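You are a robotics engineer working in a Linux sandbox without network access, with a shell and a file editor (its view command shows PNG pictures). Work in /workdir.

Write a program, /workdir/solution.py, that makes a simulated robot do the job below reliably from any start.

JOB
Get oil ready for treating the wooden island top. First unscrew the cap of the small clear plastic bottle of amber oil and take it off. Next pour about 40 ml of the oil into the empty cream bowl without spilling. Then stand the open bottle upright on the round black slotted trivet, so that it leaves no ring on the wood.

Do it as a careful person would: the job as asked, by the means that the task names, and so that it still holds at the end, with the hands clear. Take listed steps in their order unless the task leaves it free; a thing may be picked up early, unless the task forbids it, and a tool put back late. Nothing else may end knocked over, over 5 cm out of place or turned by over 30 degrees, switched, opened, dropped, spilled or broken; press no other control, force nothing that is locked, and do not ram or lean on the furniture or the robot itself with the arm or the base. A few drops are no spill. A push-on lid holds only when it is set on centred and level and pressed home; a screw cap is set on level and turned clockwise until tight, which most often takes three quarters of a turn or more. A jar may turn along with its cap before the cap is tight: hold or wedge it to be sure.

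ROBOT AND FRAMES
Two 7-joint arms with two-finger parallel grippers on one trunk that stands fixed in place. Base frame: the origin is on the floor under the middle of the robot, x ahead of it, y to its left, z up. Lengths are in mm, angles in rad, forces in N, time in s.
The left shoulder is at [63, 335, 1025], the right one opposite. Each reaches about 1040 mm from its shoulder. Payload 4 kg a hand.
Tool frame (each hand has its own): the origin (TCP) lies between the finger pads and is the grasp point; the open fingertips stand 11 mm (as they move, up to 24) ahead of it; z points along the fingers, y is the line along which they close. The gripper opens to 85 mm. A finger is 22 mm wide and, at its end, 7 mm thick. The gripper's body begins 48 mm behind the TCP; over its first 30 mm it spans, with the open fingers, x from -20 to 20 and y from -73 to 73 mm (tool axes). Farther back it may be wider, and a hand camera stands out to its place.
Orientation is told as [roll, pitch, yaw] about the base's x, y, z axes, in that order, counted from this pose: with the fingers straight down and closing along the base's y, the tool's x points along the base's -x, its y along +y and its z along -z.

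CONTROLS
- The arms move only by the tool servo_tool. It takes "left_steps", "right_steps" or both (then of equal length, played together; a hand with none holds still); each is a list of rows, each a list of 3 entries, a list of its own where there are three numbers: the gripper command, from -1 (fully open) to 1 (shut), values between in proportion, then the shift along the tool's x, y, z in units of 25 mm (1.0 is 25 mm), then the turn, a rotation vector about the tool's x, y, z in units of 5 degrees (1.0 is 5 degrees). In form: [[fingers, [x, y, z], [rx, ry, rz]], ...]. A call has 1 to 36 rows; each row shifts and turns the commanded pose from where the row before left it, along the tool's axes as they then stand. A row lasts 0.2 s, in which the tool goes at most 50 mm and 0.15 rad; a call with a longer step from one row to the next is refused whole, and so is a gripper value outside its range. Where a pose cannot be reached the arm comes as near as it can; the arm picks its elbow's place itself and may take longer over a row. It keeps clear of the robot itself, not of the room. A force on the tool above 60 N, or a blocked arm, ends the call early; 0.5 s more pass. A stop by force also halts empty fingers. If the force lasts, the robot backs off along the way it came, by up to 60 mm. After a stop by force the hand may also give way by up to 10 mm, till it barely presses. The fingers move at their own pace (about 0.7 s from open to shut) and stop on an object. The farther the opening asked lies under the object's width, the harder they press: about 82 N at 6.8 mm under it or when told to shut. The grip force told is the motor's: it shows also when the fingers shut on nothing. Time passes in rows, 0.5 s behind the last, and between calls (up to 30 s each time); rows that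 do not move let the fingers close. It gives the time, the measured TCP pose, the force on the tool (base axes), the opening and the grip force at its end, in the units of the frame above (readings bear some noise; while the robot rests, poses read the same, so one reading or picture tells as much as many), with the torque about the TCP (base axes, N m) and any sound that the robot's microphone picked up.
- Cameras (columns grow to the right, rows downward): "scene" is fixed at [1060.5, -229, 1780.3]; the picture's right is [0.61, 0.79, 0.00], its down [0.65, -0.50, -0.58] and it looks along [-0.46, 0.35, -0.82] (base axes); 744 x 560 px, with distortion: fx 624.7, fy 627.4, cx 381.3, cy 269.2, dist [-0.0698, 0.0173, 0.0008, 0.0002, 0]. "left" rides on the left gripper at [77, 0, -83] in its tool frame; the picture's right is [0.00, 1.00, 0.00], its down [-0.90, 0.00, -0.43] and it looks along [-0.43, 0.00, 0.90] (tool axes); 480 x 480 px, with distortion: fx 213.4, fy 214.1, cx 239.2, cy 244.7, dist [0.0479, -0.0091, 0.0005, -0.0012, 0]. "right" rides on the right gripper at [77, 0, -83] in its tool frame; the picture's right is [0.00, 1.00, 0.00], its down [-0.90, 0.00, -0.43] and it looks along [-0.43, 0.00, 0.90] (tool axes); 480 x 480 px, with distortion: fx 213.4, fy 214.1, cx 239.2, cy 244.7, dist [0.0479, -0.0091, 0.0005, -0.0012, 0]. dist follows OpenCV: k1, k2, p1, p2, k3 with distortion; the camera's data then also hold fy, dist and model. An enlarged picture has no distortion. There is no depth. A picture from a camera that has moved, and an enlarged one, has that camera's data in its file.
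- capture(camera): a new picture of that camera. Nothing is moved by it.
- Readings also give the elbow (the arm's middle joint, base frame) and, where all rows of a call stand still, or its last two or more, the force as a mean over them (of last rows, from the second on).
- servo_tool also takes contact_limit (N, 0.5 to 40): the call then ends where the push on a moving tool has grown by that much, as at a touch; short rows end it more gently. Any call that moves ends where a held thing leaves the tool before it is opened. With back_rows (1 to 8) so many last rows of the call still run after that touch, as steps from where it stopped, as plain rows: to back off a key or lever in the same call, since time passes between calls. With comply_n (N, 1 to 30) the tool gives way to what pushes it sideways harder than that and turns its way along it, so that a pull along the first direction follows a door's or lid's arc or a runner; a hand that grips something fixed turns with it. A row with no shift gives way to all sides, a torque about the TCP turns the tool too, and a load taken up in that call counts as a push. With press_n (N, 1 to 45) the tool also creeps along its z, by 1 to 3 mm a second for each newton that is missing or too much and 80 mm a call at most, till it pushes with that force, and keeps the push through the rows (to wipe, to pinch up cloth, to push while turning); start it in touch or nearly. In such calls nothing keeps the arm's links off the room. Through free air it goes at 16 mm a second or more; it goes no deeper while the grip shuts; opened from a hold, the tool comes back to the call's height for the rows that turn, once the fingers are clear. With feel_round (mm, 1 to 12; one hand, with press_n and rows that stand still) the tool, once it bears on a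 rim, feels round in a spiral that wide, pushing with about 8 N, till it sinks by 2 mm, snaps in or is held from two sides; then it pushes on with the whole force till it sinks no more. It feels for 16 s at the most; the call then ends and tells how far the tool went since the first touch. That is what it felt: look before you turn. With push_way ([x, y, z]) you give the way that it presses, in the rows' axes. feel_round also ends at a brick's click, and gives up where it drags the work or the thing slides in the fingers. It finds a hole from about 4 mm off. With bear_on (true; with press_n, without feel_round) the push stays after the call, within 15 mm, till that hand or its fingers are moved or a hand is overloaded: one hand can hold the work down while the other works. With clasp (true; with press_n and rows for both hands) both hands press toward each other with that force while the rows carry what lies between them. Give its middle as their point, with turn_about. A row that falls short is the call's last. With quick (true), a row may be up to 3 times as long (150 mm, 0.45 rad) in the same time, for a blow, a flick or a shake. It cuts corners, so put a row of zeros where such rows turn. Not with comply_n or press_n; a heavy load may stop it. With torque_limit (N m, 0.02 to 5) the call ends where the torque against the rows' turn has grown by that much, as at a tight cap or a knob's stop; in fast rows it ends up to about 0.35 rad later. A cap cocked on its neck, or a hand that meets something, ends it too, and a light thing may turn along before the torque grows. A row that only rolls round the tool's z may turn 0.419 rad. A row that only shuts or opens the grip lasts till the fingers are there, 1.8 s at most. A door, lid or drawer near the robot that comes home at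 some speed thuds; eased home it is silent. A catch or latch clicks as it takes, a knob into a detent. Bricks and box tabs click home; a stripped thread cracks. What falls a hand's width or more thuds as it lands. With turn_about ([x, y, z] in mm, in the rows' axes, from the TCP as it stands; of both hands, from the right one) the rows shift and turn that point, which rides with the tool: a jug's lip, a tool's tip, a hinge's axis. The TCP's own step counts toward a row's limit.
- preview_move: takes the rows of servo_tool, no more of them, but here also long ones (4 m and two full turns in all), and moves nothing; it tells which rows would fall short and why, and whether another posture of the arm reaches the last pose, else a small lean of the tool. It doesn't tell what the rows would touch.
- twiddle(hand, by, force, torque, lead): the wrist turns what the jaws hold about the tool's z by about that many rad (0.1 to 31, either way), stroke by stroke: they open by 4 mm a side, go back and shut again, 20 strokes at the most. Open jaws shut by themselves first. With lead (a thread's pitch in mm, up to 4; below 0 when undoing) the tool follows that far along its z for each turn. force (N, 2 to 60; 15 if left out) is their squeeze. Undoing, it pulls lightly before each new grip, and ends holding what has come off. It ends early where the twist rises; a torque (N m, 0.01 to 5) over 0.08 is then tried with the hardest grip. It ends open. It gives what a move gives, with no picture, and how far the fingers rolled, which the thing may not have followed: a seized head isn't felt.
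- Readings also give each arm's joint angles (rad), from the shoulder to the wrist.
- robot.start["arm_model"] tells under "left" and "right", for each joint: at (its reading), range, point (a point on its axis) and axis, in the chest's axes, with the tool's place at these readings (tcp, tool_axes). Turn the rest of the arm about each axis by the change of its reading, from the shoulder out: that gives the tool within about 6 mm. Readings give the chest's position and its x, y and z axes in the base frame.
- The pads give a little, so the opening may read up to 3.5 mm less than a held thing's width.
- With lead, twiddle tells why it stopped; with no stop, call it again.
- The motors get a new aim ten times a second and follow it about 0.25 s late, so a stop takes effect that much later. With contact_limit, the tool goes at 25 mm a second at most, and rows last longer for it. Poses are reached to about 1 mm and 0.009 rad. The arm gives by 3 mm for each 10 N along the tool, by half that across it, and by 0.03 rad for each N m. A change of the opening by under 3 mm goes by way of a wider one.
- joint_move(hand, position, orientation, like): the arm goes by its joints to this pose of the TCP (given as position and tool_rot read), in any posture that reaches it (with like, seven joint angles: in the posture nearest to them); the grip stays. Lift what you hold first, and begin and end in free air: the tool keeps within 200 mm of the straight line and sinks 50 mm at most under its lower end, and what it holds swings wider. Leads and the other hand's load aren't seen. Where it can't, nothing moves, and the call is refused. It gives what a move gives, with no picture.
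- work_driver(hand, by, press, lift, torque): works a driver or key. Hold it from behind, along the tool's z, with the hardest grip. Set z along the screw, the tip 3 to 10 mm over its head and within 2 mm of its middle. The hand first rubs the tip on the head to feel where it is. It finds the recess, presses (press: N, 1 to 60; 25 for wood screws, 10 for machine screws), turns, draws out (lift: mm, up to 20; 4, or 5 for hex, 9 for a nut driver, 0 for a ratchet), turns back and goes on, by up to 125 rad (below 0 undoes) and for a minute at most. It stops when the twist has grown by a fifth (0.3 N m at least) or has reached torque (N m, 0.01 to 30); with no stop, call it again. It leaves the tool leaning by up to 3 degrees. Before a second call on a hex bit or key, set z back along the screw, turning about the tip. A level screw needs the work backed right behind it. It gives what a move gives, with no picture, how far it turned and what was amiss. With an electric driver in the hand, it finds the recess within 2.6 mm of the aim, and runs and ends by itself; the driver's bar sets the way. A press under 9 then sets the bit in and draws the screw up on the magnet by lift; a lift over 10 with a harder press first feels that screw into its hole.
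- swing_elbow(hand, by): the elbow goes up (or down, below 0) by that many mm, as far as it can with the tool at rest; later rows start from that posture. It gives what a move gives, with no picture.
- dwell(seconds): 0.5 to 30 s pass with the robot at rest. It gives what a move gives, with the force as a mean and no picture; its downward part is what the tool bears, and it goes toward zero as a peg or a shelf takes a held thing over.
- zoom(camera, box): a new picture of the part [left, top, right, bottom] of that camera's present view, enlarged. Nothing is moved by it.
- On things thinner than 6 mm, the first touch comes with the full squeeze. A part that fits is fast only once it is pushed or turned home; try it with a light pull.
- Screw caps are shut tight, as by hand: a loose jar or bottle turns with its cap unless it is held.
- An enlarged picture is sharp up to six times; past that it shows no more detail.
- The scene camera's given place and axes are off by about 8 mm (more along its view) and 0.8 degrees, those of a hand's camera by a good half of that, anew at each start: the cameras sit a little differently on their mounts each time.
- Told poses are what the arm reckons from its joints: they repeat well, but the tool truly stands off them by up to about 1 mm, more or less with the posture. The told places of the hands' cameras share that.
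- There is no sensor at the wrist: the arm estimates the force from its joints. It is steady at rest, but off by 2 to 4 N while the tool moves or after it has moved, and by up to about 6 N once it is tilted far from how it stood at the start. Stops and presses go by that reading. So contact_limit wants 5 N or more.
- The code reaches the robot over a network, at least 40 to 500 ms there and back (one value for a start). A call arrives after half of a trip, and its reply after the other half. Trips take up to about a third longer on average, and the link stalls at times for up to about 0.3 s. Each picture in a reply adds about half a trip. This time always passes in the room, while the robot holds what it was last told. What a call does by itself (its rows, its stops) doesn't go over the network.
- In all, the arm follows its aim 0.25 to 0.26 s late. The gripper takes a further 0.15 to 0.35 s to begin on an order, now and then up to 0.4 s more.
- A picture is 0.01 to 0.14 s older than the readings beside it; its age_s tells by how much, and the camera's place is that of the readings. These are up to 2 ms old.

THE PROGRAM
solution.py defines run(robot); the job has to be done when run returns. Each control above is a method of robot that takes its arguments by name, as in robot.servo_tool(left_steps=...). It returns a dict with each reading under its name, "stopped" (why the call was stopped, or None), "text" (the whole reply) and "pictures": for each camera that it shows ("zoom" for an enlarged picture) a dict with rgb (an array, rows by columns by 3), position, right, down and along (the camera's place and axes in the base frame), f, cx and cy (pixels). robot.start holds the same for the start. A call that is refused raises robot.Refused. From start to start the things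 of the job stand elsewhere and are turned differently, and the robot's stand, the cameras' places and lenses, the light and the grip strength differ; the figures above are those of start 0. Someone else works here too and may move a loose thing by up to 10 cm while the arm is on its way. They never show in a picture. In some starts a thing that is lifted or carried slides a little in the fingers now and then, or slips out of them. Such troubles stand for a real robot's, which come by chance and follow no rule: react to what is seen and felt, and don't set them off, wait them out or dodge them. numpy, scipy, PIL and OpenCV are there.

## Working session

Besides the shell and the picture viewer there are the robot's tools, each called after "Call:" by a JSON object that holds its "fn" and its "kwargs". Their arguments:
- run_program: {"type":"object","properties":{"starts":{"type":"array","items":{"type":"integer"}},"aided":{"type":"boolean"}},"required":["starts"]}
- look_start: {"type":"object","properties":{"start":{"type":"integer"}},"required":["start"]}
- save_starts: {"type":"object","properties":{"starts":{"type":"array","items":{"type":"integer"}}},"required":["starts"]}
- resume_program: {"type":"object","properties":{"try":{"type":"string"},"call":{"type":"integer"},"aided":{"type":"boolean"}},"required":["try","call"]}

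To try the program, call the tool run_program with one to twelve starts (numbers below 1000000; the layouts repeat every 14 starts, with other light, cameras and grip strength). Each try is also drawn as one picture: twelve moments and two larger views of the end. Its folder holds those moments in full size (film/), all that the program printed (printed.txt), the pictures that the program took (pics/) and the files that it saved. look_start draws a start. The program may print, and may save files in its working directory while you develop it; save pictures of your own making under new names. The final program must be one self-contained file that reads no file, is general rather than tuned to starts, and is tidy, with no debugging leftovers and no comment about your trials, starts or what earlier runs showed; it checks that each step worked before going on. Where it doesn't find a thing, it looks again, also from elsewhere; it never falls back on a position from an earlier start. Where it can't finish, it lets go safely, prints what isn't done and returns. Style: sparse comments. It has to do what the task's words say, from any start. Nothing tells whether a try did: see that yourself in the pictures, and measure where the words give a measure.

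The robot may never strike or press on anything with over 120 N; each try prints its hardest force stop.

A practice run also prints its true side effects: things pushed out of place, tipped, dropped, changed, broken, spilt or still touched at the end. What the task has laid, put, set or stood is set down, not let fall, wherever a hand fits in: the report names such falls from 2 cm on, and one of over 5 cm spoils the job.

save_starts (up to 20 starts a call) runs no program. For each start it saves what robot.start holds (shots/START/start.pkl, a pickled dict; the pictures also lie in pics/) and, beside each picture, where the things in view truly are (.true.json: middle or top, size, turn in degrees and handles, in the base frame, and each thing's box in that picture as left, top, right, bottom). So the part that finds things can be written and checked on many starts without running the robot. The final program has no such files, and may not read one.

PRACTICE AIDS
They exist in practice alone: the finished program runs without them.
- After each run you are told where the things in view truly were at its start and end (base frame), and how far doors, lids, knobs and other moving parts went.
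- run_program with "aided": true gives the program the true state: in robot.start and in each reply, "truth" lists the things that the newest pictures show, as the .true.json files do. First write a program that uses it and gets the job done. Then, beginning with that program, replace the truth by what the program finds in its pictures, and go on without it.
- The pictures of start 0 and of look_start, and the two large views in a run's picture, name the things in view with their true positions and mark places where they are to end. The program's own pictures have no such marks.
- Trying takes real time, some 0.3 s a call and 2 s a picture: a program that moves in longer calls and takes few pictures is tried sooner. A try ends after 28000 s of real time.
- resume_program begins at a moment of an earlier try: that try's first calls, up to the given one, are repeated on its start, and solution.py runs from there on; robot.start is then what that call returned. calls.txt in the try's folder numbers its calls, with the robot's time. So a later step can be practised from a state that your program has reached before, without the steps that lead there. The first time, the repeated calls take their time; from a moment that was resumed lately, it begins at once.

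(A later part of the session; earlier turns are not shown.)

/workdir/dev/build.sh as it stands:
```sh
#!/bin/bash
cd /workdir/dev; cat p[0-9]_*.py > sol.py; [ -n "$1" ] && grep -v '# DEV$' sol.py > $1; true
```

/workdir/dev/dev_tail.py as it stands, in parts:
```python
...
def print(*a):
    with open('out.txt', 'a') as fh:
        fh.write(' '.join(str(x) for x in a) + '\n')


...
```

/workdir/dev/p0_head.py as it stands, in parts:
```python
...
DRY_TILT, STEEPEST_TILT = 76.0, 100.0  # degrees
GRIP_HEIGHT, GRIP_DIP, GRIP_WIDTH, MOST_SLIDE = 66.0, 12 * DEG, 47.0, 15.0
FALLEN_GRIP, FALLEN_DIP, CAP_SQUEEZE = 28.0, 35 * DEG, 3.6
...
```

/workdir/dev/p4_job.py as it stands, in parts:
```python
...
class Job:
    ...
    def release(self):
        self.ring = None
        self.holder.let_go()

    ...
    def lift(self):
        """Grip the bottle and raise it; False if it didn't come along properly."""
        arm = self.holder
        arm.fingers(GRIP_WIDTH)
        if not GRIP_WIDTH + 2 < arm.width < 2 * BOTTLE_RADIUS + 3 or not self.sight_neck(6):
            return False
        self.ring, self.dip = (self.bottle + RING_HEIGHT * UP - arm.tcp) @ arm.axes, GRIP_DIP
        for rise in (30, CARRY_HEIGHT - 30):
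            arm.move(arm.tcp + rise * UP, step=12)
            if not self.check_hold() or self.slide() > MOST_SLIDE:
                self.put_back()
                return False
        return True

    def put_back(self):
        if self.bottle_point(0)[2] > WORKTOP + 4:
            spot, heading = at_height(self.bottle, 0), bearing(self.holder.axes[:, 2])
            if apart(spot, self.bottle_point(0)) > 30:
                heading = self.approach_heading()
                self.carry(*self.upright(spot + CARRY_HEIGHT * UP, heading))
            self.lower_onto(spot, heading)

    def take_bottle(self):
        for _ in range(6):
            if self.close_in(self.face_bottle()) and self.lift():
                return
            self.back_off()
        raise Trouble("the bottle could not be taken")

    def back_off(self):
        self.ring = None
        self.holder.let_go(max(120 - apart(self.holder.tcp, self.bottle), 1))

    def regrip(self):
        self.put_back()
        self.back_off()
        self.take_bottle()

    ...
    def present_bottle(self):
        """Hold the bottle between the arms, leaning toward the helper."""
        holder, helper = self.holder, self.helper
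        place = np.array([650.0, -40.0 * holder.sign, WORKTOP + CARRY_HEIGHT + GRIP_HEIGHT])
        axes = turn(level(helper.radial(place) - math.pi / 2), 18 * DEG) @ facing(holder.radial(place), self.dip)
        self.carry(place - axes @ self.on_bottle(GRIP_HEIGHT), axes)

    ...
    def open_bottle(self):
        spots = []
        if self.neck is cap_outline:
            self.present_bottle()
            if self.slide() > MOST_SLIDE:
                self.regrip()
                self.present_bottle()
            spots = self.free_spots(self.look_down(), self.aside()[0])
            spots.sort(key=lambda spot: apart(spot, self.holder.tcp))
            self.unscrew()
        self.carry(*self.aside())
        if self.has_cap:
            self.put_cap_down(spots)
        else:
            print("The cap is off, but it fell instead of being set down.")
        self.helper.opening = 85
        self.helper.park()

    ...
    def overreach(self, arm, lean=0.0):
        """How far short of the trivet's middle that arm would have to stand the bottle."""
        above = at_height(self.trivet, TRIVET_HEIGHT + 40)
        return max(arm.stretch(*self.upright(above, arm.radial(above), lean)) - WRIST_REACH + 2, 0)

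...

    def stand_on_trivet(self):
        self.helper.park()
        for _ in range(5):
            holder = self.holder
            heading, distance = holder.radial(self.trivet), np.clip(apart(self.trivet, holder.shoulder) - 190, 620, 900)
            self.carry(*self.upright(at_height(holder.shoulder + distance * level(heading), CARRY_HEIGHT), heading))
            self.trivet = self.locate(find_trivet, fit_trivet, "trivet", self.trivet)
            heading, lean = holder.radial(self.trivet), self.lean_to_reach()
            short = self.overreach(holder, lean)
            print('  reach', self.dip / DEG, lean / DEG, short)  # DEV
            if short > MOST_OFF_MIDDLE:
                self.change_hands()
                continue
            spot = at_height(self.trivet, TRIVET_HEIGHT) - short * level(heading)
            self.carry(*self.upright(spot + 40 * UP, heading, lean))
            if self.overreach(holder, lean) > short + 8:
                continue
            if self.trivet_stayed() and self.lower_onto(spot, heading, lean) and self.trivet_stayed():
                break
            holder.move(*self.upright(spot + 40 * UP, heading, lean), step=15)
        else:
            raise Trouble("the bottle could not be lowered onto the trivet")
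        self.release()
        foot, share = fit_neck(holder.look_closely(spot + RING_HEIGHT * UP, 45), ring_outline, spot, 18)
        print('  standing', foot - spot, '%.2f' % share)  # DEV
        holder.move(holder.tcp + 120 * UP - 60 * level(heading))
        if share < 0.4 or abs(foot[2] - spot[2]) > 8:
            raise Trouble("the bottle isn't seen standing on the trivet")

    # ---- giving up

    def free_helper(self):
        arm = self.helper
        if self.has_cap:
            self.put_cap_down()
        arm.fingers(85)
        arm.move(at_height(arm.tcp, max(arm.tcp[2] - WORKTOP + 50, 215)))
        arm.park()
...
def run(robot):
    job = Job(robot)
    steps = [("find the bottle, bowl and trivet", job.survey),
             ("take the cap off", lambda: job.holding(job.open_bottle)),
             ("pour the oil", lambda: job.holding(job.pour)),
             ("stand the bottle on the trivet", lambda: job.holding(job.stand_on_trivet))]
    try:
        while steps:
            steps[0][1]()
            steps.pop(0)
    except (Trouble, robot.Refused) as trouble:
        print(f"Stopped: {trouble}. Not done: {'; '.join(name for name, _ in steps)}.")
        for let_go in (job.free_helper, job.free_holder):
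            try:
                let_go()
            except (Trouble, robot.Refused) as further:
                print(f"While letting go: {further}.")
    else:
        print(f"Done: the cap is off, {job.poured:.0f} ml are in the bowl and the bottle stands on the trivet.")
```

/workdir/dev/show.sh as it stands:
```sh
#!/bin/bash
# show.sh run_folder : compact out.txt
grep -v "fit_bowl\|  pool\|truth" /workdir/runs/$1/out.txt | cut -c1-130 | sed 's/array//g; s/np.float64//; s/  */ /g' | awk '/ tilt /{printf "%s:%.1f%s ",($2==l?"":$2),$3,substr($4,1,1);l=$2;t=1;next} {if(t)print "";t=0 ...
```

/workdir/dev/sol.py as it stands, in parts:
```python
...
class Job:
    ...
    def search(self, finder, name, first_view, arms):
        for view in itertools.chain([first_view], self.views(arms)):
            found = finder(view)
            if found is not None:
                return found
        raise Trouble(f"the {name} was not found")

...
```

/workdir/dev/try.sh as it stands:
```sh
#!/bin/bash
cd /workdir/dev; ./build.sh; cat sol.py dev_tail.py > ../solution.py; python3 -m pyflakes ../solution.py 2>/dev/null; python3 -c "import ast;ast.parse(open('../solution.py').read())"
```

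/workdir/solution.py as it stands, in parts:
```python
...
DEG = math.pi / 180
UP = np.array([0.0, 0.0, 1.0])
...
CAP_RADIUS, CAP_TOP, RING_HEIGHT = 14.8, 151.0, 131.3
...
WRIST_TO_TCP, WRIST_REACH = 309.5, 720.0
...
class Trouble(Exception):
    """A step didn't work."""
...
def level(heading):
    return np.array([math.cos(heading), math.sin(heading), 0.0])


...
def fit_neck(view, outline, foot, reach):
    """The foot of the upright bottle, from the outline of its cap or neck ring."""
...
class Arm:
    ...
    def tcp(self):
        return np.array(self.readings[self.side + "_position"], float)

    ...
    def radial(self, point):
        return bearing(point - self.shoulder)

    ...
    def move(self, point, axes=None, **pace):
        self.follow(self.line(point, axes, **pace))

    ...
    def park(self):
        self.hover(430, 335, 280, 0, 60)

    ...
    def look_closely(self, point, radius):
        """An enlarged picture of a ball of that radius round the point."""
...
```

```bash
cd /workdir/dev && grep -n "servo_tool" ../runs/052_start102/log.txt | tail -14 | cut -c1-420; echo; grep -n "servo_tool" ../runs/052_start172/log.txt | tail -8 | cut -c1-220; echo; for r in 020_start116 020_start130 020_start144; do grep servo_tool ../runs/$r/log.txt | tail -7 | head -4 | cut -c1-200; done; ls ../runs/052_start102/pics | tail -4
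```

```text
92:92 servo_tool t=217.6 right [771.6, -367.4, 1185.6] q=[-0.131, 0.41, 0.127, 1.297, -0.723, 0.679, 0.866] F=[-1.3, -0.3, -0.3] w=85.2 None | []
95:95 servo_tool t=221.6 left [933.3, -207.4, 1028.1] q=[0.525, 1.354, -0.115, 0.45, -0.003, -0.178, 0.115] F=[-0.3, -1.5, -1.7] w=52.0 None | []
96:96 servo_tool t=222.5 right [771.2, -367.3, 1185.9] q=[-0.131, 0.408, 0.127, 1.299, -0.723, 0.677, 0.866] F=[-1.2, -0.6, 0.1] w=85.2 None | []
97:97 servo_tool t=223.7 right [771.1, -367.2, 1235.2] q=[-0.105, 0.401, 0.175, 1.152, -0.646, 0.812, 0.74] F=[-1.2, 0.3, -1.5] w=85.2 None | []
98:98 servo_tool t=226.9 right [429.7, -337.1, 1193.3] q=[0.082, -0.246, 0.082, 1.731, 0.019, 1.121, 0.005] F=[0.9, 0.3, -0.8] w=85.2 None | []
99:99 servo_tool t=227.8 right [430.4, -334.6, 1195.5] q=[0.084, -0.232, 0.082, 1.707, 0.012, 1.15, 0.003] F=[0.0, 0.3, -0.9] w=85.2 None | []
100:100 servo_tool t=230.6 left [783.9, -114.0, 1082.9] q=[0.476, 0.768, -0.117, 1.424, -0.047, -0.408, 0.122] F=[-1.5, -1.6, -3.0] w=52.0 None | []
102:102 servo_tool t=234.5 right [777.7, -360.5, 1186.3] q=[-0.134, 0.421, 0.098, 1.279, -0.688, 0.667, 0.84] F=[-0.2, -1.9, -0.3] w=85.2 None | []
105:105 servo_tool t=239.1 left [933.7, -207.3, 1032.9] q=[0.527, 1.344, -0.103, 0.438, -0.012, -0.136, 0.113] F=[-1.1, -2.0, -2.4] w=52.0 None | []
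108:108 servo_tool t=241.4 left [933.5, -207.9, 1014.4] q=[0.525, 1.374, -0.12, 0.449, 0.009, -0.195, 0.108] F=[-1.8, -1.4, -1.2] w=52.0 None | []
109:109 servo_tool t=244.7 left [934.2, -208.8, 1002.8] q=[0.525, 1.403, -0.127, 0.435, 0.024, -0.229, 0.101] F=[-1.7, -1.4, 2.2] w=52.0 None | []
111:111 servo_tool t=247.5 left [934.0, -209.0, 1002.8] q=[0.517, 1.405, -0.154, 0.436, 0.077, -0.234, 0.079] F=[-1.9, -2.1, -0.8] w=85.2 None | []
112:112 servo_tool t=249.5 left [857.6, -160.7, 1000.8] q=[0.476, 1.136, -0.152, 1.105, 0.035, -0.63, 0.108] F=[-0.7, -2.5, -0.5] w=85.2 None | []
114:114 servo_tool t=251.8 left [807.5, -129.3, 1119.7] q=[0.457, 0.836, -0.157, 1.344, -0.003, -0.565, 0.119] F=[0.2, -1.6, -1.6] w=85.2 None | []

91:91 servo_tool t=213.3 left [785.5, -127.1, 1081.3] q=[0.461, 0.803, -0.171, 1.408, -0.075, -0.464, 0.183] F=[1.8, 0.5, -0.9] w=51.4 None | []
93:93 servo_tool t=217.1 right [780.5, -367.5, 1184.9] q=[-0.094, 0.438, 0.19, 1.255, -0.757, 0.717, 0.885] F=[-1.4, -2.2, 0.6] w=85.0 None | []
96:96 servo_tool t=221.3 left [927.7, -207.7, 1058.9] q=[0.546, 1.279, -0.026, 0.424, -0.145, 0.014, 0.169] F=[0.8, 1.5, -2.2] w=51.4 None | []
99:99 servo_tool t=224.4 left [928.9, -208.7, 1025.4] q=[0.536, 1.323, -0.086, 0.452, -0.108, -0.077, 0.19] F=[0.6, 0.0, -1.6] w=51.4 None | []
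100:100 servo_tool t=226.6 left [929.0, -208.9, 1014.7] q=[0.532, 1.339, -0.101, 0.459, -0.096, -0.101, 0.192] F=[0.2, 0.8, 0.5] w=51.4 stopped in row 7 (left hand): the force on the tool changed by as much as was asked;
102:102 servo_tool t=229.3 left [928.8, -209.0, 1011.0] q=[0.532, 1.342, -0.105, 0.463, -0.091, -0.108, 0.192] F=[1.0, 1.1, 0.2] w=84.7 None | []
103:103 servo_tool t=231.2 left [852.9, -162.2, 1023.0] q=[0.48, 1.058, -0.162, 1.105, -0.044, -0.464, 0.178] F=[1.0, -0.1, 1.5] w=84.7 None | []
105:105 servo_tool t=233.4 left [802.3, -130.3, 1140.5] q=[0.471, 0.768, -0.148, 1.3, -0.094, -0.365, 0.187] F=[1.1, 0.7, -0.1] w=84.7 None | []

95 servo_tool t=236.1 right [780.9, -361.2, 1186.0] q=[0.007, 0.438, 0.339, 1.271, -0.862, 0.738, 0.937] F=[-4.0, 0.1, 1.4] w=84.9 None | []
98 servo_tool t=240.1 left [925.1, -204.0, 1039.9] q=[0.559, 1.272, 0.058, 0.442, -0.407, 0.07, 0.354] F=[0.9, 2.3, -0.4] w=52.7 None | []
101 servo_tool t=243.7 left [925.0, -204.9, 1017.8] q=[0.555, 1.295, 0.028, 0.452, -0.393, 0.038, 0.372] F=[1.5, 3.9, -0.7] w=52.7 None | []
102 servo_tool t=246.5 left [924.6, -205.4, 999.4] q=[0.548, 1.316, -0.016, 0.464, -0.375, 0.005, 0.389] F=[0.9, 2.5, 1.9] w=52.7 stopped in row 10 (left hand): the force on the tool changed by as muc
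104 servo_tool t=260.9 right [770.0, -346.2, 1187.1] q=[0.14, 0.415, 0.496, 1.328, -0.946, 0.747, 0.99] F=[0.2, -1.1, 2.0] w=85.3 None | []
107 servo_tool t=266.0 left [924.0, -207.1, 1051.0] q=[0.559, 1.269, 0.023, 0.431, -0.178, 0.063, 0.162] F=[-2.0, 1.5, -2.6] w=53.1 None | []
110 servo_tool t=269.9 left [923.1, -208.9, 1008.7] q=[0.541, 1.311, -0.059, 0.463, -0.145, 0.0, 0.204] F=[-1.3, 1.5, -1.6] w=53.1 None | []
111 servo_tool t=271.8 left [923.3, -208.2, 999.5] q=[0.546, 1.319, -0.044, 0.483, -0.152, -0.042, 0.194] F=[-1.2, 0.2, 3.9] w=53.1 None | []
98 servo_tool t=218.2 right [795.9, -375.8, 1185.4] q=[0.072, 0.499, 0.517, 1.204, -0.988, 0.829, 0.99] F=[1.2, 0.4, 0.7] w=85.3 None | []
101 servo_tool t=221.5 left [924.1, -203.0, 1043.9] q=[0.541, 1.267, -0.038, 0.438, 0.021, 0.08, 0.023] F=[1.4, -2.7, -4.1] w=53.3 None | []
104 servo_tool t=223.9 left [924.1, -203.2, 1015.9] q=[0.539, 1.292, -0.047, 0.464, 0.019, 0.035, 0.024] F=[1.7, -1.1, -3.8] w=53.3 None | []
105 servo_tool t=226.1 left [925.4, -202.8, 1000.1] q=[0.536, 1.314, -0.052, 0.475, 0.023, -0.007, 0.028] F=[1.2, -0.6, 3.4] w=53.3 None | []
135_zoom.json
135_zoom.png
138_zoom.json
138_zoom.png
```

```bash
cd /workdir/dev && python3 - <<'E'
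p='p4_job.py'; s=open(p).read()
s=s.replace("arm.radial(above), lean)) - WRIST_REACH + 2, 0)","arm.radial(above), lean)) - WRIST_REACH + 7, 0)")
old=s[s.index("        foot, share = fit_neck(holder.look_closely(spot + RING_HEIGHT"):s.index("    # ---- giving up")]
new='''        standing = self.seen_standing(spot)
        holder.move(holder.tcp + 120 * UP - 60 * level(heading))
        if not (standing or self.seen_standing(spot)):
            raise Trouble("the bottle isn't seen standing on the trivet")

'''
s=s.replace(old,new)
s=s.replace('''    def stand_on_trivet(self):
''','''    def seen_standing(self, spot):
        foot, share = fit_neck(self.holder.look_closely(spot + RING_HEIGHT * UP, 45), ring_outline, spot, 18)
        print('  standing', foot - spot, '%.2f' % share)  # DEV
        return share > 0.4 and abs(foot[2] - spot[2]) < 8

    def stand_on_trivet(self):
''')
open(p,'w').write(s)
E
./try.sh && cat >> ../solution.py <<'E'


_survey = Job.survey
def _steep(self):
    global GRIP_DIP
    _survey(self)
    GRIP_DIP = (24 + 8 * (self.robot.start["pictures"]["scene"]["rgb"].sum() % 2)) * DEG
    print('steep grip', GRIP_DIP / DEG)
Job.survey = _steep
_seen = Job.seen_standing
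Job.seen_standing = lambda self, spot: _seen(self, spot) and self.holder.tcp[2] > 1100
E
sed -n '/def overreach/,/giving up/p' p4_job.py
```

```text
    def overreach(self, arm, lean=0.0):
        """How far short of the trivet's middle that arm would have to stand the bottle."""
        above = at_height(self.trivet, TRIVET_HEIGHT + 40)
        return max(arm.stretch(*self.upright(above, arm.radial(above), lean)) - WRIST_REACH + 7, 0)

    def lean_to_reach(self):
        """The least lean that brings the bottle well onto the trivet; it settles upright as the fingers open."""
        return next((lean for lean in np.linspace(0, MOST_LEAN, 6)
                     if self.overreach(self.holder, lean) < 0.7 * MOST_OFF_MIDDLE), MOST_LEAN)

    def change_hands(self):
        """Where no arm reaches both bowl and trivet, pass the bottle on by way of its first place."""
        if self.overreach(self.helper) > MOST_OFF_MIDDLE:
            raise Trouble("the trivet is out of reach")
        print("The trivet is beyond this hand's reach, so the bottle stands on the wood while the hands change.")
        self.helper.park()
        self.pass_back()
        self.take_bottle()

    def trivet_stayed(self):
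        trivet = self.sight(fit_trivet, self.trivet)[1]
        return trivet is not None and apart(trivet, self.trivet) < 10

    def seen_standing(self, spot):
        foot, share = fit_neck(self.holder.look_closely(spot + RING_HEIGHT * UP, 45), ring_outline, spot, 18)
        print('  standing', foot - spot, '%.2f' % share)  # DEV
        return share > 0.4 and abs(foot[2] - spot[2]) < 8

    def stand_on_trivet(self):
        self.helper.park()
        for _ in range(5):
            holder = self.holder
            heading, distance = holder.radial(self.trivet), np.clip(apart(self.trivet, holder.shoulder) - 190, 620, 900)
            self.carry(*self.upright(at_height(holder.shoulder + distance * level(heading), CARRY_HEIGHT), heading))
            self.trivet = self.locate(find_trivet, fit_trivet, "trivet", self.trivet)
            heading, lean = holder.radial(self.trivet), self.lean_to_reach()
            short = self.overreach(holder, lean)
            print('  reach', self.dip / DEG, lean / DEG, short)  # DEV
            if short > MOST_OFF_MIDDLE:
                self.change_hands()
                continue
            spot = at_height(self.trivet, TRIVET_HEIGHT) - short * level(heading)
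            self.carry(*self.upright(spot + 40 * UP, heading, lean))
            if self.overreach(holder, lean) > short + 8:
                continue
            if self.trivet_stayed() and self.lower_onto(spot, heading, lean) and self.trivet_stayed():
                break
            holder.move(*self.upright(spot + 40 * UP, heading, lean), step=15)
        else:
            raise Trouble("the bottle could not be lowered onto the trivet")
        self.release()
        standing = self.seen_standing(spot)
        holder.move(holder.tcp + 120 * UP - 60 * level(heading))
        if not (standing or self.seen_standing(spot)):
            raise Trouble("the bottle isn't seen standing on the trivet")

    # ---- giving up
```

Call:
{"fn": "run_program", "kwargs": {"starts": [4,18,32,46], "aided": true}}

```text
start 4: the program ran to its end; ended at 239 s after 140 calls; force stops 0; side effects: none; picture: runs/053_start4/film.png
truly, at the start (base frame, mm): block oil bottle middle [752.0, -106.0, 989.0], turned 88.0 degrees; prep bowl middle [930.0, 343.0, 949.0], turned 67.0 degrees; trivet top [945.0, -219.0, 933.0], turned 169.0 degrees; lid middle [752.0, -106.0, 1058.0], turned 88.0 degrees
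truly, at the end (base frame, mm): block oil bottle middle [907.0, -192.0, 1007.0], turned 100.0 degrees; prep bowl middle [930.0, 343.0, 949.0], turned 67.0 degrees; trivet top [945.0, -219.0, 933.0], turned 169.0 degrees; lid middle [907.0, -192.0, 1077.0], turned 122.0 degrees; wooden spoon middle [774.0, -430.0, 923.0], turned 92.0 degrees; trivet middle [945.0, -219.0, 924.0], turned 169.0 degrees; turner middle [804.0, -652.0, 1063.0], turned 90.0 degrees; slotted spoon middle [783.0, -669.0, 1061.0], turned 97.0 degrees; wooden spatula middle [828.0, -678.0, 1051.0], turned 78.0 degrees; kitchen scale middle [994.0, -500.0, 924.0], turned 90.0 degrees; kitchen scale tare button middle [1080.0, -445.0, 934.0], slid to -0.0 (shut 0.0, open 2.0); egg middle [1108.0, -9.0, 943.0], turned -132.0 degrees; utensil crock middle [804.0, -710.0, 988.0], turned 0.0 degrees; egg bowl middle [1104.0, 10.0, 949.0], turned 0.0 degrees; egg middle [1108.0, 34.0, 944.0], turned -160.0 degrees
truly, parts that move: gadget drawer slides from 0 (shut) to 470 (open) mm: 0 at the start, 0 to 0 on the way, 0 at the end; kitchen scale tare button slides from 0 (shut) to 2 (open) mm: -0 at the start, -0 to -0 on the way, -0 at the end

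start 18: the program ran to its end; ended at 110 s after 64 calls; force stops 0; side effects: none; picture: runs/053_start18/film.png
truly, at the start (base frame, mm): block oil bottle middle [752.0, -106.0, 989.0], turned 88.0 degrees; prep bowl middle [930.0, 343.0, 949.0], turned 67.0 degrees; trivet top [945.0, -219.0, 933.0], turned 169.0 degrees; lid middle [752.0, -106.0, 1058.0], turned 88.0 degrees
truly, at the end (base frame, mm): block oil bottle middle [770.0, -118.0, 989.0], turned 87.0 degrees; prep bowl middle [930.0, 343.0, 949.0], turned 67.0 degrees; trivet top [945.0, -219.0, 933.0], turned 169.0 degrees; lid middle [770.0, -118.0, 1058.0], turned 87.0 degrees; trivet middle [945.0, -219.0, 924.0], turned 169.0 degrees; wooden spoon middle [774.0, -430.0, 923.0], turned 92.0 degrees; egg middle [1108.0, -9.0, 943.0], turned -132.0 degrees; egg bowl middle [1104.0, 10.0, 949.0], turned 0.0 degrees; egg middle [1108.0, 34.0, 944.0], turned -160.0 degrees
truly, parts that move: gadget drawer slides from 0 (shut) to 470 (open) mm: 0 at the start, 0 to 0 on the way, 0 at the end

start 32: the program ran to its end; ended at 80 s after 45 calls; force stops 0; side effects: block oil is still touched; picture: runs/053_start32/film.png
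truly, at the start (base frame, mm): block oil bottle middle [752.0, -106.0, 989.0], turned 88.0 degrees; prep bowl middle [930.0, 343.0, 949.0], turned 67.0 degrees; trivet top [945.0, -219.0, 933.0], turned 169.0 degrees
truly, at the end (base frame, mm): block oil bottle middle [722.0, -86.0, 1085.0], turned 90.0 degrees; prep bowl middle [930.0, 343.0, 949.0], turned 67.0 degrees; trivet top [945.0, -219.0, 933.0], turned 169.0 degrees; lid middle [716.0, -89.0, 1155.0], turned 121.0 degrees; trivet middle [945.0, -219.0, 924.0], turned 169.0 degrees; wooden spoon middle [774.0, -430.0, 923.0], turned 92.0 degrees; egg middle [1108.0, -9.0, 943.0], turned -132.0 degrees; egg bowl middle [1104.0, 10.0, 949.0], turned 0.0 degrees; egg middle [1108.0, 34.0, 944.0], turned -160.0 degrees
truly, parts that move: gadget drawer slides from 0 (shut) to 470 (open) mm: 0 at the start, 0 to 0 on the way, 0 at the end

start 46: the program ran to its end; ended at 161 s after 83 calls; force stops 0; side effects: none; picture: runs/053_start46/film.png
truly, at the start (base frame, mm): block oil bottle middle [752.0, -106.0, 989.0], turned 88.0 degrees; prep bowl middle [930.0, 343.0, 949.0], turned 67.0 degrees; trivet top [945.0, -219.0, 933.0], turned 169.0 degrees; lid middle [752.0, -106.0, 1058.0], turned 88.0 degrees
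truly, at the end (base frame, mm): block oil bottle middle [756.0, -110.0, 989.0], turned 103.0 degrees; prep bowl middle [930.0, 343.0, 949.0], turned 67.0 degrees; trivet top [945.0, -219.0, 933.0], turned 169.0 degrees; lid middle [756.0, -110.0, 1059.0], turned -171.0 degrees; trivet middle [945.0, -219.0, 924.0], turned 169.0 degrees; wooden spoon middle [774.0, -430.0, 923.0], turned 92.0 degrees; egg middle [1108.0, -9.0, 943.0], turned -132.0 degrees; egg bowl middle [1104.0, 10.0, 949.0], turned 0.0 degrees; egg middle [1108.0, 34.0, 944.0], turned -160.0 degrees
truly, parts that move: gadget drawer slides from 0 (shut) to 470 (open) mm: 0 at the start, 0 to 0 on the way, 0 at the end
```

```bash
cd /workdir/dev && cp final_d.py ../solution.py; for n in 4 18 32 46; do echo "== $n"; ./show.sh 053_start$n | cut -c1-125 | grep -v "^ cap \[" | head -42; done
```

```text
== 4
holder left [ 752. -104. 915.] [924. 344. 915.] [ 948. -212. 915.] [([-0.7, 3.8, -8. ]), ([-5.8, -1.2, 1.1])]
steep grip 32.0
 lookout [ 756. -108. 915.] -32 -33 [924. 344. 915.]
 hold [ 55. 2.9 -33.6] 31.1 ['0.81'] 53.5
 hold [ 55. 2.6 -33.1] 30.3 ['0.79'] 53.5
 hold [ 55.1 2.7 -33.6] 29.9 ['0.83'] 53.5
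 twiddle the grip shut on nothing 0.0 1
 hold [ 54.8 2.5 -31.1] 29.0 ['0.79', '0.26'] 53.3
 hold [ 53.8 2.5 -32.4] 29.7 ['0.75', '0.23'] 53.5
 twiddle the grip shut on nothing 0.0 0
 hold [ 50.5 1.8 -37.1] 35.1 ['0.69', '0.21'] 53.5
 hold [ 50.2 2. -36.8] 35.1 ['0.15'] 53.3
 hold [ 50.5 2.1 -37.2] 35.1 ['0.14'] 53.3
The cap is off, but it fell instead of being set down.
 found cream bowl [924. 344. 915.]
 hold [ 27. 1.3 -34.2] 44.9 ['0.25'] 53.3
 hold [ 28.3 1.2 -34.9] 35.0 ['0.29'] 53.3
 hold [ 51.1 2.7 -36.6] 34.8 ['0.17'] 53.3
 hold [ 29.3 3.4 -35. ] 40.2 ['0.25'] 53.3
 hold [ 50.7 1.7 -36.2] 34.8 ['0.23'] 53.3
 hold [ 51.9 1.6 -37.7] 35.1 ['0.23'] 53.3
78.47:0.0F 
 hold [ 50.5 2.1 -36.2] 34.9 ['0.22'] 53.3
 hold [ 50.9 2.2 -36.7] 34.9 ['0.21'] 53.3
80.51:0.0F 
 hold [ 51.8 2.5 -37.4] 35.0 ['0.23'] 53.3
 hold [ 50.4 2.7 -35.5] 35.1 ['0.22'] 53.3
82.69:0.0F 
 hold [ 50.4 1.5 -36.6] 35.1 ['0.21'] 53.3
 hold [ 51. 2. -37.2] 35.1 ['0.21'] 53.3
84.79:0.0F 
 hold [ 51.1 2.5 -36. ] 34.7 ['0.21'] 53.3
 hold [ 51.3 2.4 -36.2] 34.7 ['0.20'] 53.3
87.14:0.0F 
 hold [ 51. 2.4 -36.5] 34.9 ['0.23'] 53.3
 hold [ 50.7 2.5 -36.4] 34.9 ['0.20'] 53.3
89.42:0.0F 
 hold [ 51.1 2.7 -36.6] 34.9 ['0.23'] 53.3
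 hold [ 51. 2.9 -36.3] 34.7 ['0.21'] 53.3
91.37:0.0F 
 hold [ 51.3 2.6 -36.3] 34.7 ['0.22'] 53.3
 hold [ 51.3 3.1 -35.9] 35.0 ['0.21'] 53.3
== 18
holder left [ 748. -112. 915.] [928. 332. 915.] [ 940. -224. 915.] [([-4.1, -3.7, 5.2]), ([-2.4, 2.9, -1.7])]
steep grip 32.0
 lookout [ 756. -108. 915.] -33 -33 [928. 348. 915.]
 hold [ 56.3 -0.8 -33.5] 32.1 ['0.69'] 53.6
 hold [ 56.4 -1.2 -33.3] 32.0 ['0.75'] 53.6
 hold [ 56.2 -0.8 -33.3] 32.0 ['0.68'] 53.6
 twiddle the grip shut on nothing 13.2 0
 hold [ 52.6 -1.2 -40.9] 31.7 ['0.55', '0.14'] 53.6
 hold [ 52.8 -0.9 -40.9] 31.8 ['0.56', '0.14'] 53.6
 twiddle the jaws are shut, and hold nothing 32.0 0
 hold [ 51.3 -1. -42.4] 32.2 ['0.46', '0.14'] 53.6
 hold [ 51.4 -0.9 -42.4] 32.2 ['0.48', '0.15'] 53.6
Stopped: the right arm fell short of [ 597. -55. 1200.]. Not done: take the cap off; pour the oil; stand the bottle on the tr
While letting go: the right arm fell short of [ 608. -57. 1237.].
 hold [ 49.5 -1.6 -45.5] 32.7 ['0.63'] 53.6
 down True [-0.1 0.6 2.7]
== 32
holder left [740. -72. 915.] [920. 360. 915.] [ 928. -192. 915.] [([-2.2, 1.3, 10.2]), ([ 1.9, 1.6, -0.3])]
steep grip 32.0
 lookout [ 744. -100. 915.] -31 -33 [928. 336. 915.]
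 hold [ 54.2 -0.3 -33.6] 32.0 ['0.69'] 53.7
 hold [ 54.5 -0. -33.6] 32.0 ['0.64'] 53.7
 hold [ 54.5 -0.2 -33.8] 32.0 ['0.66'] 53.7
 twiddle the grip shut on nothing 0.0 1
 hold [ 54.6 0. -33.7] 31.7 ['0.63', '0.17'] 53.7
 hold [ 54.7 0.6 -33.2] 31.5 ['0.66', '0.18'] 53.7
Stopped: the right arm fell short of [ 612. -60. 1168.]. Not done: take the cap off; pour the oil; stand the bottle on the tr
While letting go: the right arm fell short of [ 612. -66. 1228.].
While letting go: the left arm fell short of [ 751. -104. 1077.].
== 46
holder left [ 744. -112. 915.] [920. 340. 915.] [ 940. -224. 915.] [([-3.8, -1.1, 2.6]), ([-1.2, -2.3, 2.7])]
steep grip 32.0
 lookout [ 752. -108. 915.] -33 -33 [948. 356. 915.]
 hold [ 55. -0.5 -33.1] 32.2 ['0.72'] 53.6
 hold [ 55.1 -0.6 -33. ] 32.1 ['0.73'] 53.6
 hold [ 55.4 -0.3 -33.5] 28.3 ['0.74'] 53.6
 twiddle the grip shut on nothing 0.0 1
 hold [ 57.4 -1.2 -29.7] 27.9 ['0.83', '0.29'] 53.2
 hold [ 57.3 -1.3 -30.6] 28.4 ['0.84', '0.32'] 53.2
 twiddle the grip shut on nothing 0.0 1
 hold [ 57.6 -0. -31.4] 28.6 ['0.85', '0.33'] 52.8
 hold [ 57.2 -0. -32. ] 28.9 ['0.83', '0.26'] 52.8
 twiddle the grip shut on nothing 0.0 1
 hold [ 59.7 -0.9 -31.4] 28.9 ['0.81', '0.29'] 52.0
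 hold [ 57.6 -1.3 -34. ] 30.1 ['0.81', '0.22'] 52.0
Stopped: the cap doesn't come off. Not done: take the cap off; pour the oil; stand the bottle on the trivet.
While letting go: the right arm fell short of [ 606. -68. 1282.].
 hold [ 57.3 -1. -33.6] 30.6 ['0.83'] 52.0
 down True [-0.3 -0.6 1.2]
```

```bash
cd /workdir/runs && python3 - <<'E'
import glob,re,numpy as np
rows=[]
for f in sorted(glob.glob('/workdir/runs/*/out.txt')):
    if '/053' in f: continue
    L=open(f).read().split('\n')
    for i,l in enumerate(L):
        if l.strip().startswith('twiddle'):
            for j in range(i-1,-1,-1):
                m=re.search(r'hold \[([^\]]*)\] (-?[\d.]+)',L[j])
                if m:
                    r=np.array(m.group(1).split(),float); d=np.radians(float(m.group(2)))
                    slide=65.3-(r[0]*np.cos(d)-r[2]*np.sin(d))
                    rows.append((float(m.group(2)),round(slide),f.split('/')[-2],l.strip()[8:45])); break
rows.sort()
print(len(rows))
for r in rows[:4]+rows[-12:]: print(r)
print([r for r in rows if 'come off' not in r[3]])
E
/workdir/dev/show.sh 053_start4 | tail -12 | cut -c1-140; grep -n "short" 053_start32/log.txt | cut -c1-600 | head -3
```

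```text
108
(7.2, 3, '017_start53', 'it has come off its thread and is sti')
(7.3, 5, '045_start156', 'it has come off its thread and is sti')
(8.1, 4, '032_start135', 'it has come off its thread and is sti')
(8.6, 3, '052_start172', 'it has come off its thread and is sti')
(13.4, 6, '021_start129', 'it has come off its thread and is sti')
(13.5, 2, '015_start17', 'it has come off its thread and is sti')
(13.5, 3, '020_start144', 'it has come off its thread and is sti')
(13.6, 2, '036_start17', 'it has come off its thread and is sti')
(13.8, 1, '020_start119', 'it has come off its thread and is sti')
(13.8, 1, '037_start26', 'it has come off its thread and is sti')
(13.8, 4, '052_start41', 'it has come off its thread and is sti')
(14.1, 7, '019_start110', 'it has come off its thread and is sti')
(14.7, 6, '021_start135', 'it has come off its thread and is sti')
(15.5, 0, '021_start149', 'it has come off its thread and is sti')
(15.5, 1, '037_start22', 'it has come off its thread and is sti')
(16.1, 3, '019_start108', 'it has come off its thread and is sti')
[(12.2, 2, '045_start156', 'it turns too hard, or the strokes sli')]
 hold [ 50.6 2.4 -37.5] 35.2 ['0.15'] 52.3
 hold [ 50.8 2. -37.6] 35.1 ['0.14'] 52.3
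 found trivet [ 952. -216. 915.]
 fit_trivet [ 948. -218.5 917.9] 0.91
 reach 35.06476740185202 10.0 53.9275872006458
 hold [ 37.5 3.1 -55.1] 49.8 ['0.31'] 52.3
 hold [ 56.8 3.3 -44.4] 35.2 ['0.21'] 52.3
 fit_trivet [ 948. -218.6 917.7] 0.80
 down True [ 0.4 -0.3 -0.8]
 fit_trivet [ 947.4 -218.6 918.8] 0.73
 standing [ 7.1 -5.5 -3.4] 0.47
 standing [ 2. -0.6 2.8] 0.32
45:45 servo_tool t=80.4 left [720.8, -85.3, 1077.8] q=[0.67, 0.585, 0.143, 1.485, -0.904, 0.014, 0.915] F=[0.6, 1.9, -2.1] w=53.7 None | ['left hand out of reach, approached as far as the arm can: row 5 (row 5: the arm would meet the other arm; short by 16.0 mm and 0.035 rad)']
```

```bash
cd /workdir/dev && python3 - <<'E'
p='p4_job.py'; s=open(p).read()
s=s.replace('''            if self.slide() > MOST_SLIDE:
                self.regrip()
                self.present_bottle()
''','''            if self.slide() > MOST_SLIDE or self.dip > GRIP_DIP + MOST_SWIVEL:
                self.regrip()
                self.present_bottle()
''')
old=s[s.index("        for let_go in (job.free_helper, job.free_holder):"):s.index("    else:\n        print(f\"Done")]
s=s.replace(old,"        job.give_up()\n")
s=s.replace('''            self.put_back()
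        self.release()


def run''','''            self.put_back()
        self.release()

    def give_up(self):
        """Free both hands; one that is hemmed in gets another try once the other has moved."""
        pending = [self.free_helper, self.free_holder]
        for free in pending * 2:
            if free in pending:
                try:
                    free()
                    pending.remove(free)
                except (Trouble, self.robot.Refused) as trouble:
                    print(f"While letting go: {trouble}.")


def run''')
open(p,'w').write(s)
p='p0_head.py'; s=open(p).read()
s=s.replace("GRIP_HEIGHT, GRIP_DIP, GRIP_WIDTH, MOST_SLIDE = 66.0, 12 * DEG, 47.0, 15.0","GRIP_HEIGHT, GRIP_DIP, GRIP_WIDTH, MOST_SLIDE, MOST_SWIVEL = 66.0, 12 * DEG, 47.0, 15.0, 8 * DEG")
open(p,'w').write(s)
E
tail -32 p4_job.py; ./try.sh && cat >> ../solution.py <<'E'


_trivet = Job.stand_on_trivet
def _steep(self):
    global GRIP_DIP
    if GRIP_DIP < 20 * DEG:
        self.helper.park()
        self.put_back()
        self.back_off()
        GRIP_DIP = 27 * DEG
        print('steep grip')
        self.take_bottle()
    _trivet(self)
Job.stand_on_trivet = _steep
_seen = Job.seen_standing
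Job.seen_standing = lambda self, spot: _seen(self, spot) and self.holder.tcp[2] > 1100
E
```

```text
            if self.ring is None:
                return
            self.put_back()
        self.release()

    def give_up(self):
        """Free both hands; one that is hemmed in gets another try once the other has moved."""
        pending = [self.free_helper, self.free_holder]
        for free in pending * 2:
            if free in pending:
                try:
                    free()
                    pending.remove(free)
                except (Trouble, self.robot.Refused) as trouble:
                    print(f"While letting go: {trouble}.")


def run(robot):
    job = Job(robot)
    steps = [("find the bottle, bowl and trivet", job.survey),
             ("take the cap off", lambda: job.holding(job.open_bottle)),
             ("pour the oil", lambda: job.holding(job.pour)),
             ("stand the bottle on the trivet", lambda: job.holding(job.stand_on_trivet))]
    try:
        while steps:
            steps[0][1]()
            steps.pop(0)
    except (Trouble, robot.Refused) as trouble:
        print(f"Stopped: {trouble}. Not done: {'; '.join(name for name, _ in steps)}.")
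        job.give_up()
    else:
        print(f"Done: the cap is off, {job.poured:.0f} ml are in the bowl and the bottle stands on the trivet.")
```

Call:
{"fn": "run_program", "kwargs": {"starts": [4,18,32], "aided": true}}

```text
start 4: the program ran to its end; ended at 265 s after 137 calls; force stops 0; side effects: none; picture: runs/054_start4/film.png
truly, at the start (base frame, mm): block oil bottle middle [752.0, -106.0, 989.0], turned 88.0 degrees; prep bowl middle [930.0, 343.0, 949.0], turned 67.0 degrees; trivet top [945.0, -219.0, 933.0], turned 169.0 degrees; lid middle [752.0, -106.0, 1058.0], turned 88.0 degrees
truly, at the end (base frame, mm): block oil bottle middle [917.0, -197.0, 1007.0], turned 95.0 degrees; prep bowl middle [930.0, 343.0, 949.0], turned 67.0 degrees; trivet top [945.0, -219.0, 933.0], turned 169.0 degrees; lid middle [742.0, -152.0, 923.0], turned 90.0 degrees; wooden spoon middle [774.0, -430.0, 923.0], turned 92.0 degrees; trivet middle [945.0, -219.0, 924.0], turned 169.0 degrees; turner middle [804.0, -652.0, 1063.0], turned 90.0 degrees; slotted spoon middle [783.0, -669.0, 1061.0], turned 97.0 degrees; wooden spatula middle [828.0, -678.0, 1051.0], turned 78.0 degrees; kitchen scale middle [994.0, -500.0, 924.0], turned 90.0 degrees; egg middle [1108.0, -9.0, 943.0], turned -132.0 degrees; egg bowl middle [1104.0, 10.0, 949.0], turned 0.0 degrees; kitchen scale tare button middle [1080.0, -445.0, 934.0], slid to -0.0 (shut 0.0, open 2.0); egg middle [1108.0, 34.0, 944.0], turned -160.0 degrees; utensil crock middle [804.0, -710.0, 988.0], turned 0.0 degrees
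truly, parts that move: gadget drawer slides from 0 (shut) to 470 (open) mm: 0 at the start, 0 to 0 on the way, 0 at the end; kitchen scale tare button slides from 0 (shut) to 2 (open) mm: -0 at the start, -0 to -0 on the way, -0 at the end

start 18: the program ran to its end; ended at 261 s after 133 calls; force stops 0; side effects: none; picture: runs/054_start18/film.png
truly, at the start (base frame, mm): block oil bottle middle [752.0, -106.0, 989.0], turned 88.0 degrees; prep bowl middle [930.0, 343.0, 949.0], turned 67.0 degrees; trivet top [945.0, -219.0, 933.0], turned 169.0 degrees; lid middle [752.0, -106.0, 1058.0], turned 88.0 degrees
truly, at the end (base frame, mm): block oil bottle middle [916.0, -201.0, 1007.0], turned 91.0 degrees; prep bowl middle [930.0, 343.0, 949.0], turned 67.0 degrees; trivet top [945.0, -219.0, 933.0], turned 169.0 degrees; lid middle [680.0, -118.0, 923.0], turned 50.0 degrees; wooden spoon middle [774.0, -430.0, 923.0], turned 92.0 degrees; trivet middle [945.0, -219.0, 924.0], turned 169.0 degrees; turner middle [804.0, -652.0, 1063.0], turned 90.0 degrees; slotted spoon middle [783.0, -669.0, 1061.0], turned 97.0 degrees; wooden spatula middle [828.0, -678.0, 1051.0], turned 78.0 degrees; kitchen scale middle [994.0, -500.0, 924.0], turned 90.0 degrees; egg middle [1108.0, -9.0, 943.0], turned -132.0 degrees; egg bowl middle [1104.0, 10.0, 949.0], turned 0.0 degrees; utensil crock middle [804.0, -710.0, 988.0], turned 0.0 degrees; kitchen scale tare button middle [1080.0, -445.0, 934.0], slid to -0.0 (shut 0.0, open 2.0); egg middle [1108.0, 34.0, 944.0], turned -160.0 degrees
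truly, parts that move: gadget drawer slides from 0 (shut) to 470 (open) mm: 0 at the start, 0 to 0 on the way, 0 at the end; kitchen scale tare button slides from 0 (shut) to 2 (open) mm: -0 at the start, -0 to -0 on the way, -0 at the end

start 32: the program ran to its end; ended at 253 s after 133 calls; force stops 0; side effects: none; picture: runs/054_start32/film.png
truly, at the start (base frame, mm): block oil bottle middle [752.0, -106.0, 989.0], turned 88.0 degrees; prep bowl middle [930.0, 343.0, 949.0], turned 67.0 degrees; trivet top [945.0, -219.0, 933.0], turned 169.0 degrees
truly, at the end (base frame, mm): block oil bottle middle [919.0, -203.0, 1007.0], turned 76.0 degrees; prep bowl middle [930.0, 343.0, 949.0], turned 67.0 degrees; trivet top [945.0, -219.0, 933.0], turned 169.0 degrees; lid middle [697.0, -160.0, 923.0], turned 38.0 degrees; wooden spoon middle [774.0, -430.0, 923.0], turned 92.0 degrees; trivet middle [945.0, -219.0, 924.0], turned 169.0 degrees; turner middle [804.0, -652.0, 1063.0], turned 90.0 degrees; slotted spoon middle [783.0, -669.0, 1061.0], turned 97.0 degrees; wooden spatula middle [828.0, -678.0, 1051.0], turned 78.0 degrees; kitchen scale middle [994.0, -500.0, 924.0], turned 90.0 degrees; egg middle [1108.0, -9.0, 943.0], turned -132.0 degrees; egg bowl middle [1104.0, 10.0, 949.0], turned 0.0 degrees; egg middle [1108.0, 34.0, 944.0], turned -160.0 degrees; kitchen scale tare button middle [1080.0, -445.0, 934.0], slid to -0.0 (shut 0.0, open 2.0); utensil crock middle [804.0, -710.0, 988.0], turned 0.0 degrees
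truly, parts that move: gadget drawer slides from 0 (shut) to 470 (open) mm: 0 at the start, 0 to 0 on the way, 0 at the end; cloth drawer slides from 0 (shut) to 470 (open) mm: 0 at the start, 0 to 0 on the way, 0 at the end; kitchen scale tare button slides from 0 (shut) to 2 (open) mm: -0 at the start, -0 to -0 on the way, -0 at the end
```

```bash
cd /workdir/dev && for n in 4 18 32; do echo "== $n"; ./show.sh 054_start$n | grep -A40 "steep grip" | grep -v "^ cap \[" | cut -c1-110 | tail -9; grep -c short ../runs/054_start$n/log.txt; done; ./build.sh final_e.py; awk 'length>120' final_e.py; python3 -m py_compile final_e.py && cp final_e.py ../solution.py; diff final_d.py final_e.py | grep -c '^[<>]'; grep -n "DEV\|truth" final_e.py; python3 kin.py | awk '{print $1, $NF}' | tr '\n' ';'; sed -n 1,440p final_e.py | grep -n "#" | head -60
```

```text
== 4
 fit_trivet [ 948.1 -218.7 917.9] 0.93
 reach 27.61816406585592 8.0 37.44647547366617
 hold [ 56.6 2.7 -28.4] 27.5 ['0.98'] 53.3
 fit_trivet [ 948. -219. 917.6] 0.77
 down True [ 0.5 0.2 -2.5]
 fit_trivet [ 947.6 -218.8 918.7] 0.79
 standing [-1.1 1. -0.1] 0.94
 standing [-1.1 3.1 2. ] 0.99
Done: the cap is off, 42 ml are in the bowl and the bottle stands on the trivet.
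0
== 18
 fit_trivet [ 947.1 -219.4 917.4] 0.89
 reach 26.902026607038405 8.0 37.86465992672163
 hold [ 58.2 -0.7 -29.8] 26.8 ['0.82'] 53.6
 fit_trivet [ 946.9 -219.9 917.1] 0.79
 down True [ 0.4 -0.8 -1.4]
 fit_trivet [ 946.5 -219.7 917.9] 0.74
 standing [ 2.2 -2.7 -1.3] 0.90
 standing [-0.5 -1. 0.1] 1.00
Done: the cap is off, 38 ml are in the bowl and the bottle stands on the trivet.
0
== 32
 fit_trivet [ 945.9 -219.4 916. ] 1.00
 reach 25.849268374991848 8.0 34.24747711418547
 hold [ 58.4 -0.3 -29.3] 25.9 ['0.86'] 52.4
 fit_trivet [ 945.7 -219.3 916.5] 0.71
 down True [-0.7 -0.7 -2.1]
 fit_trivet [ 945.8 -219.4 916.3] 0.80
 standing [ 3.9 -4.2 -3.3] 0.81
 standing [-0.4 -0.7 -0. ] 1.00
Done: the cap is off, 39 ml are in the bowl and the bottle stands on the trivet.
0
69
0 1.7;1 1.7;2 1.7;3 1.7;4 1.7;5 1.7;6 1.7;7 1.7;8 1.7;9 1.7;10 1.7;11 1.7;12 1.7;13 1.7;27:DRY_TILT, STEEPEST_TILT = 76.0, 100.0  # degrees
33:OVERVIEWS = [(520, 335, 300, 10, 35), (560, 220, 340, 25, 40), (640, 330, 340, 40, 35)]  # as in Arm.hover
46:# ---------------------------------------------------------------- geometry
92:# ---------------------------------------------------------------- vision
249:# An outline is an array of rows [point, normal]; the thing's own tone lies behind each normal.
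417:    whitest = ramp(view.log[..., 2], math.log(225), math.log(258))  # tells the bowl where colours are washed out
```

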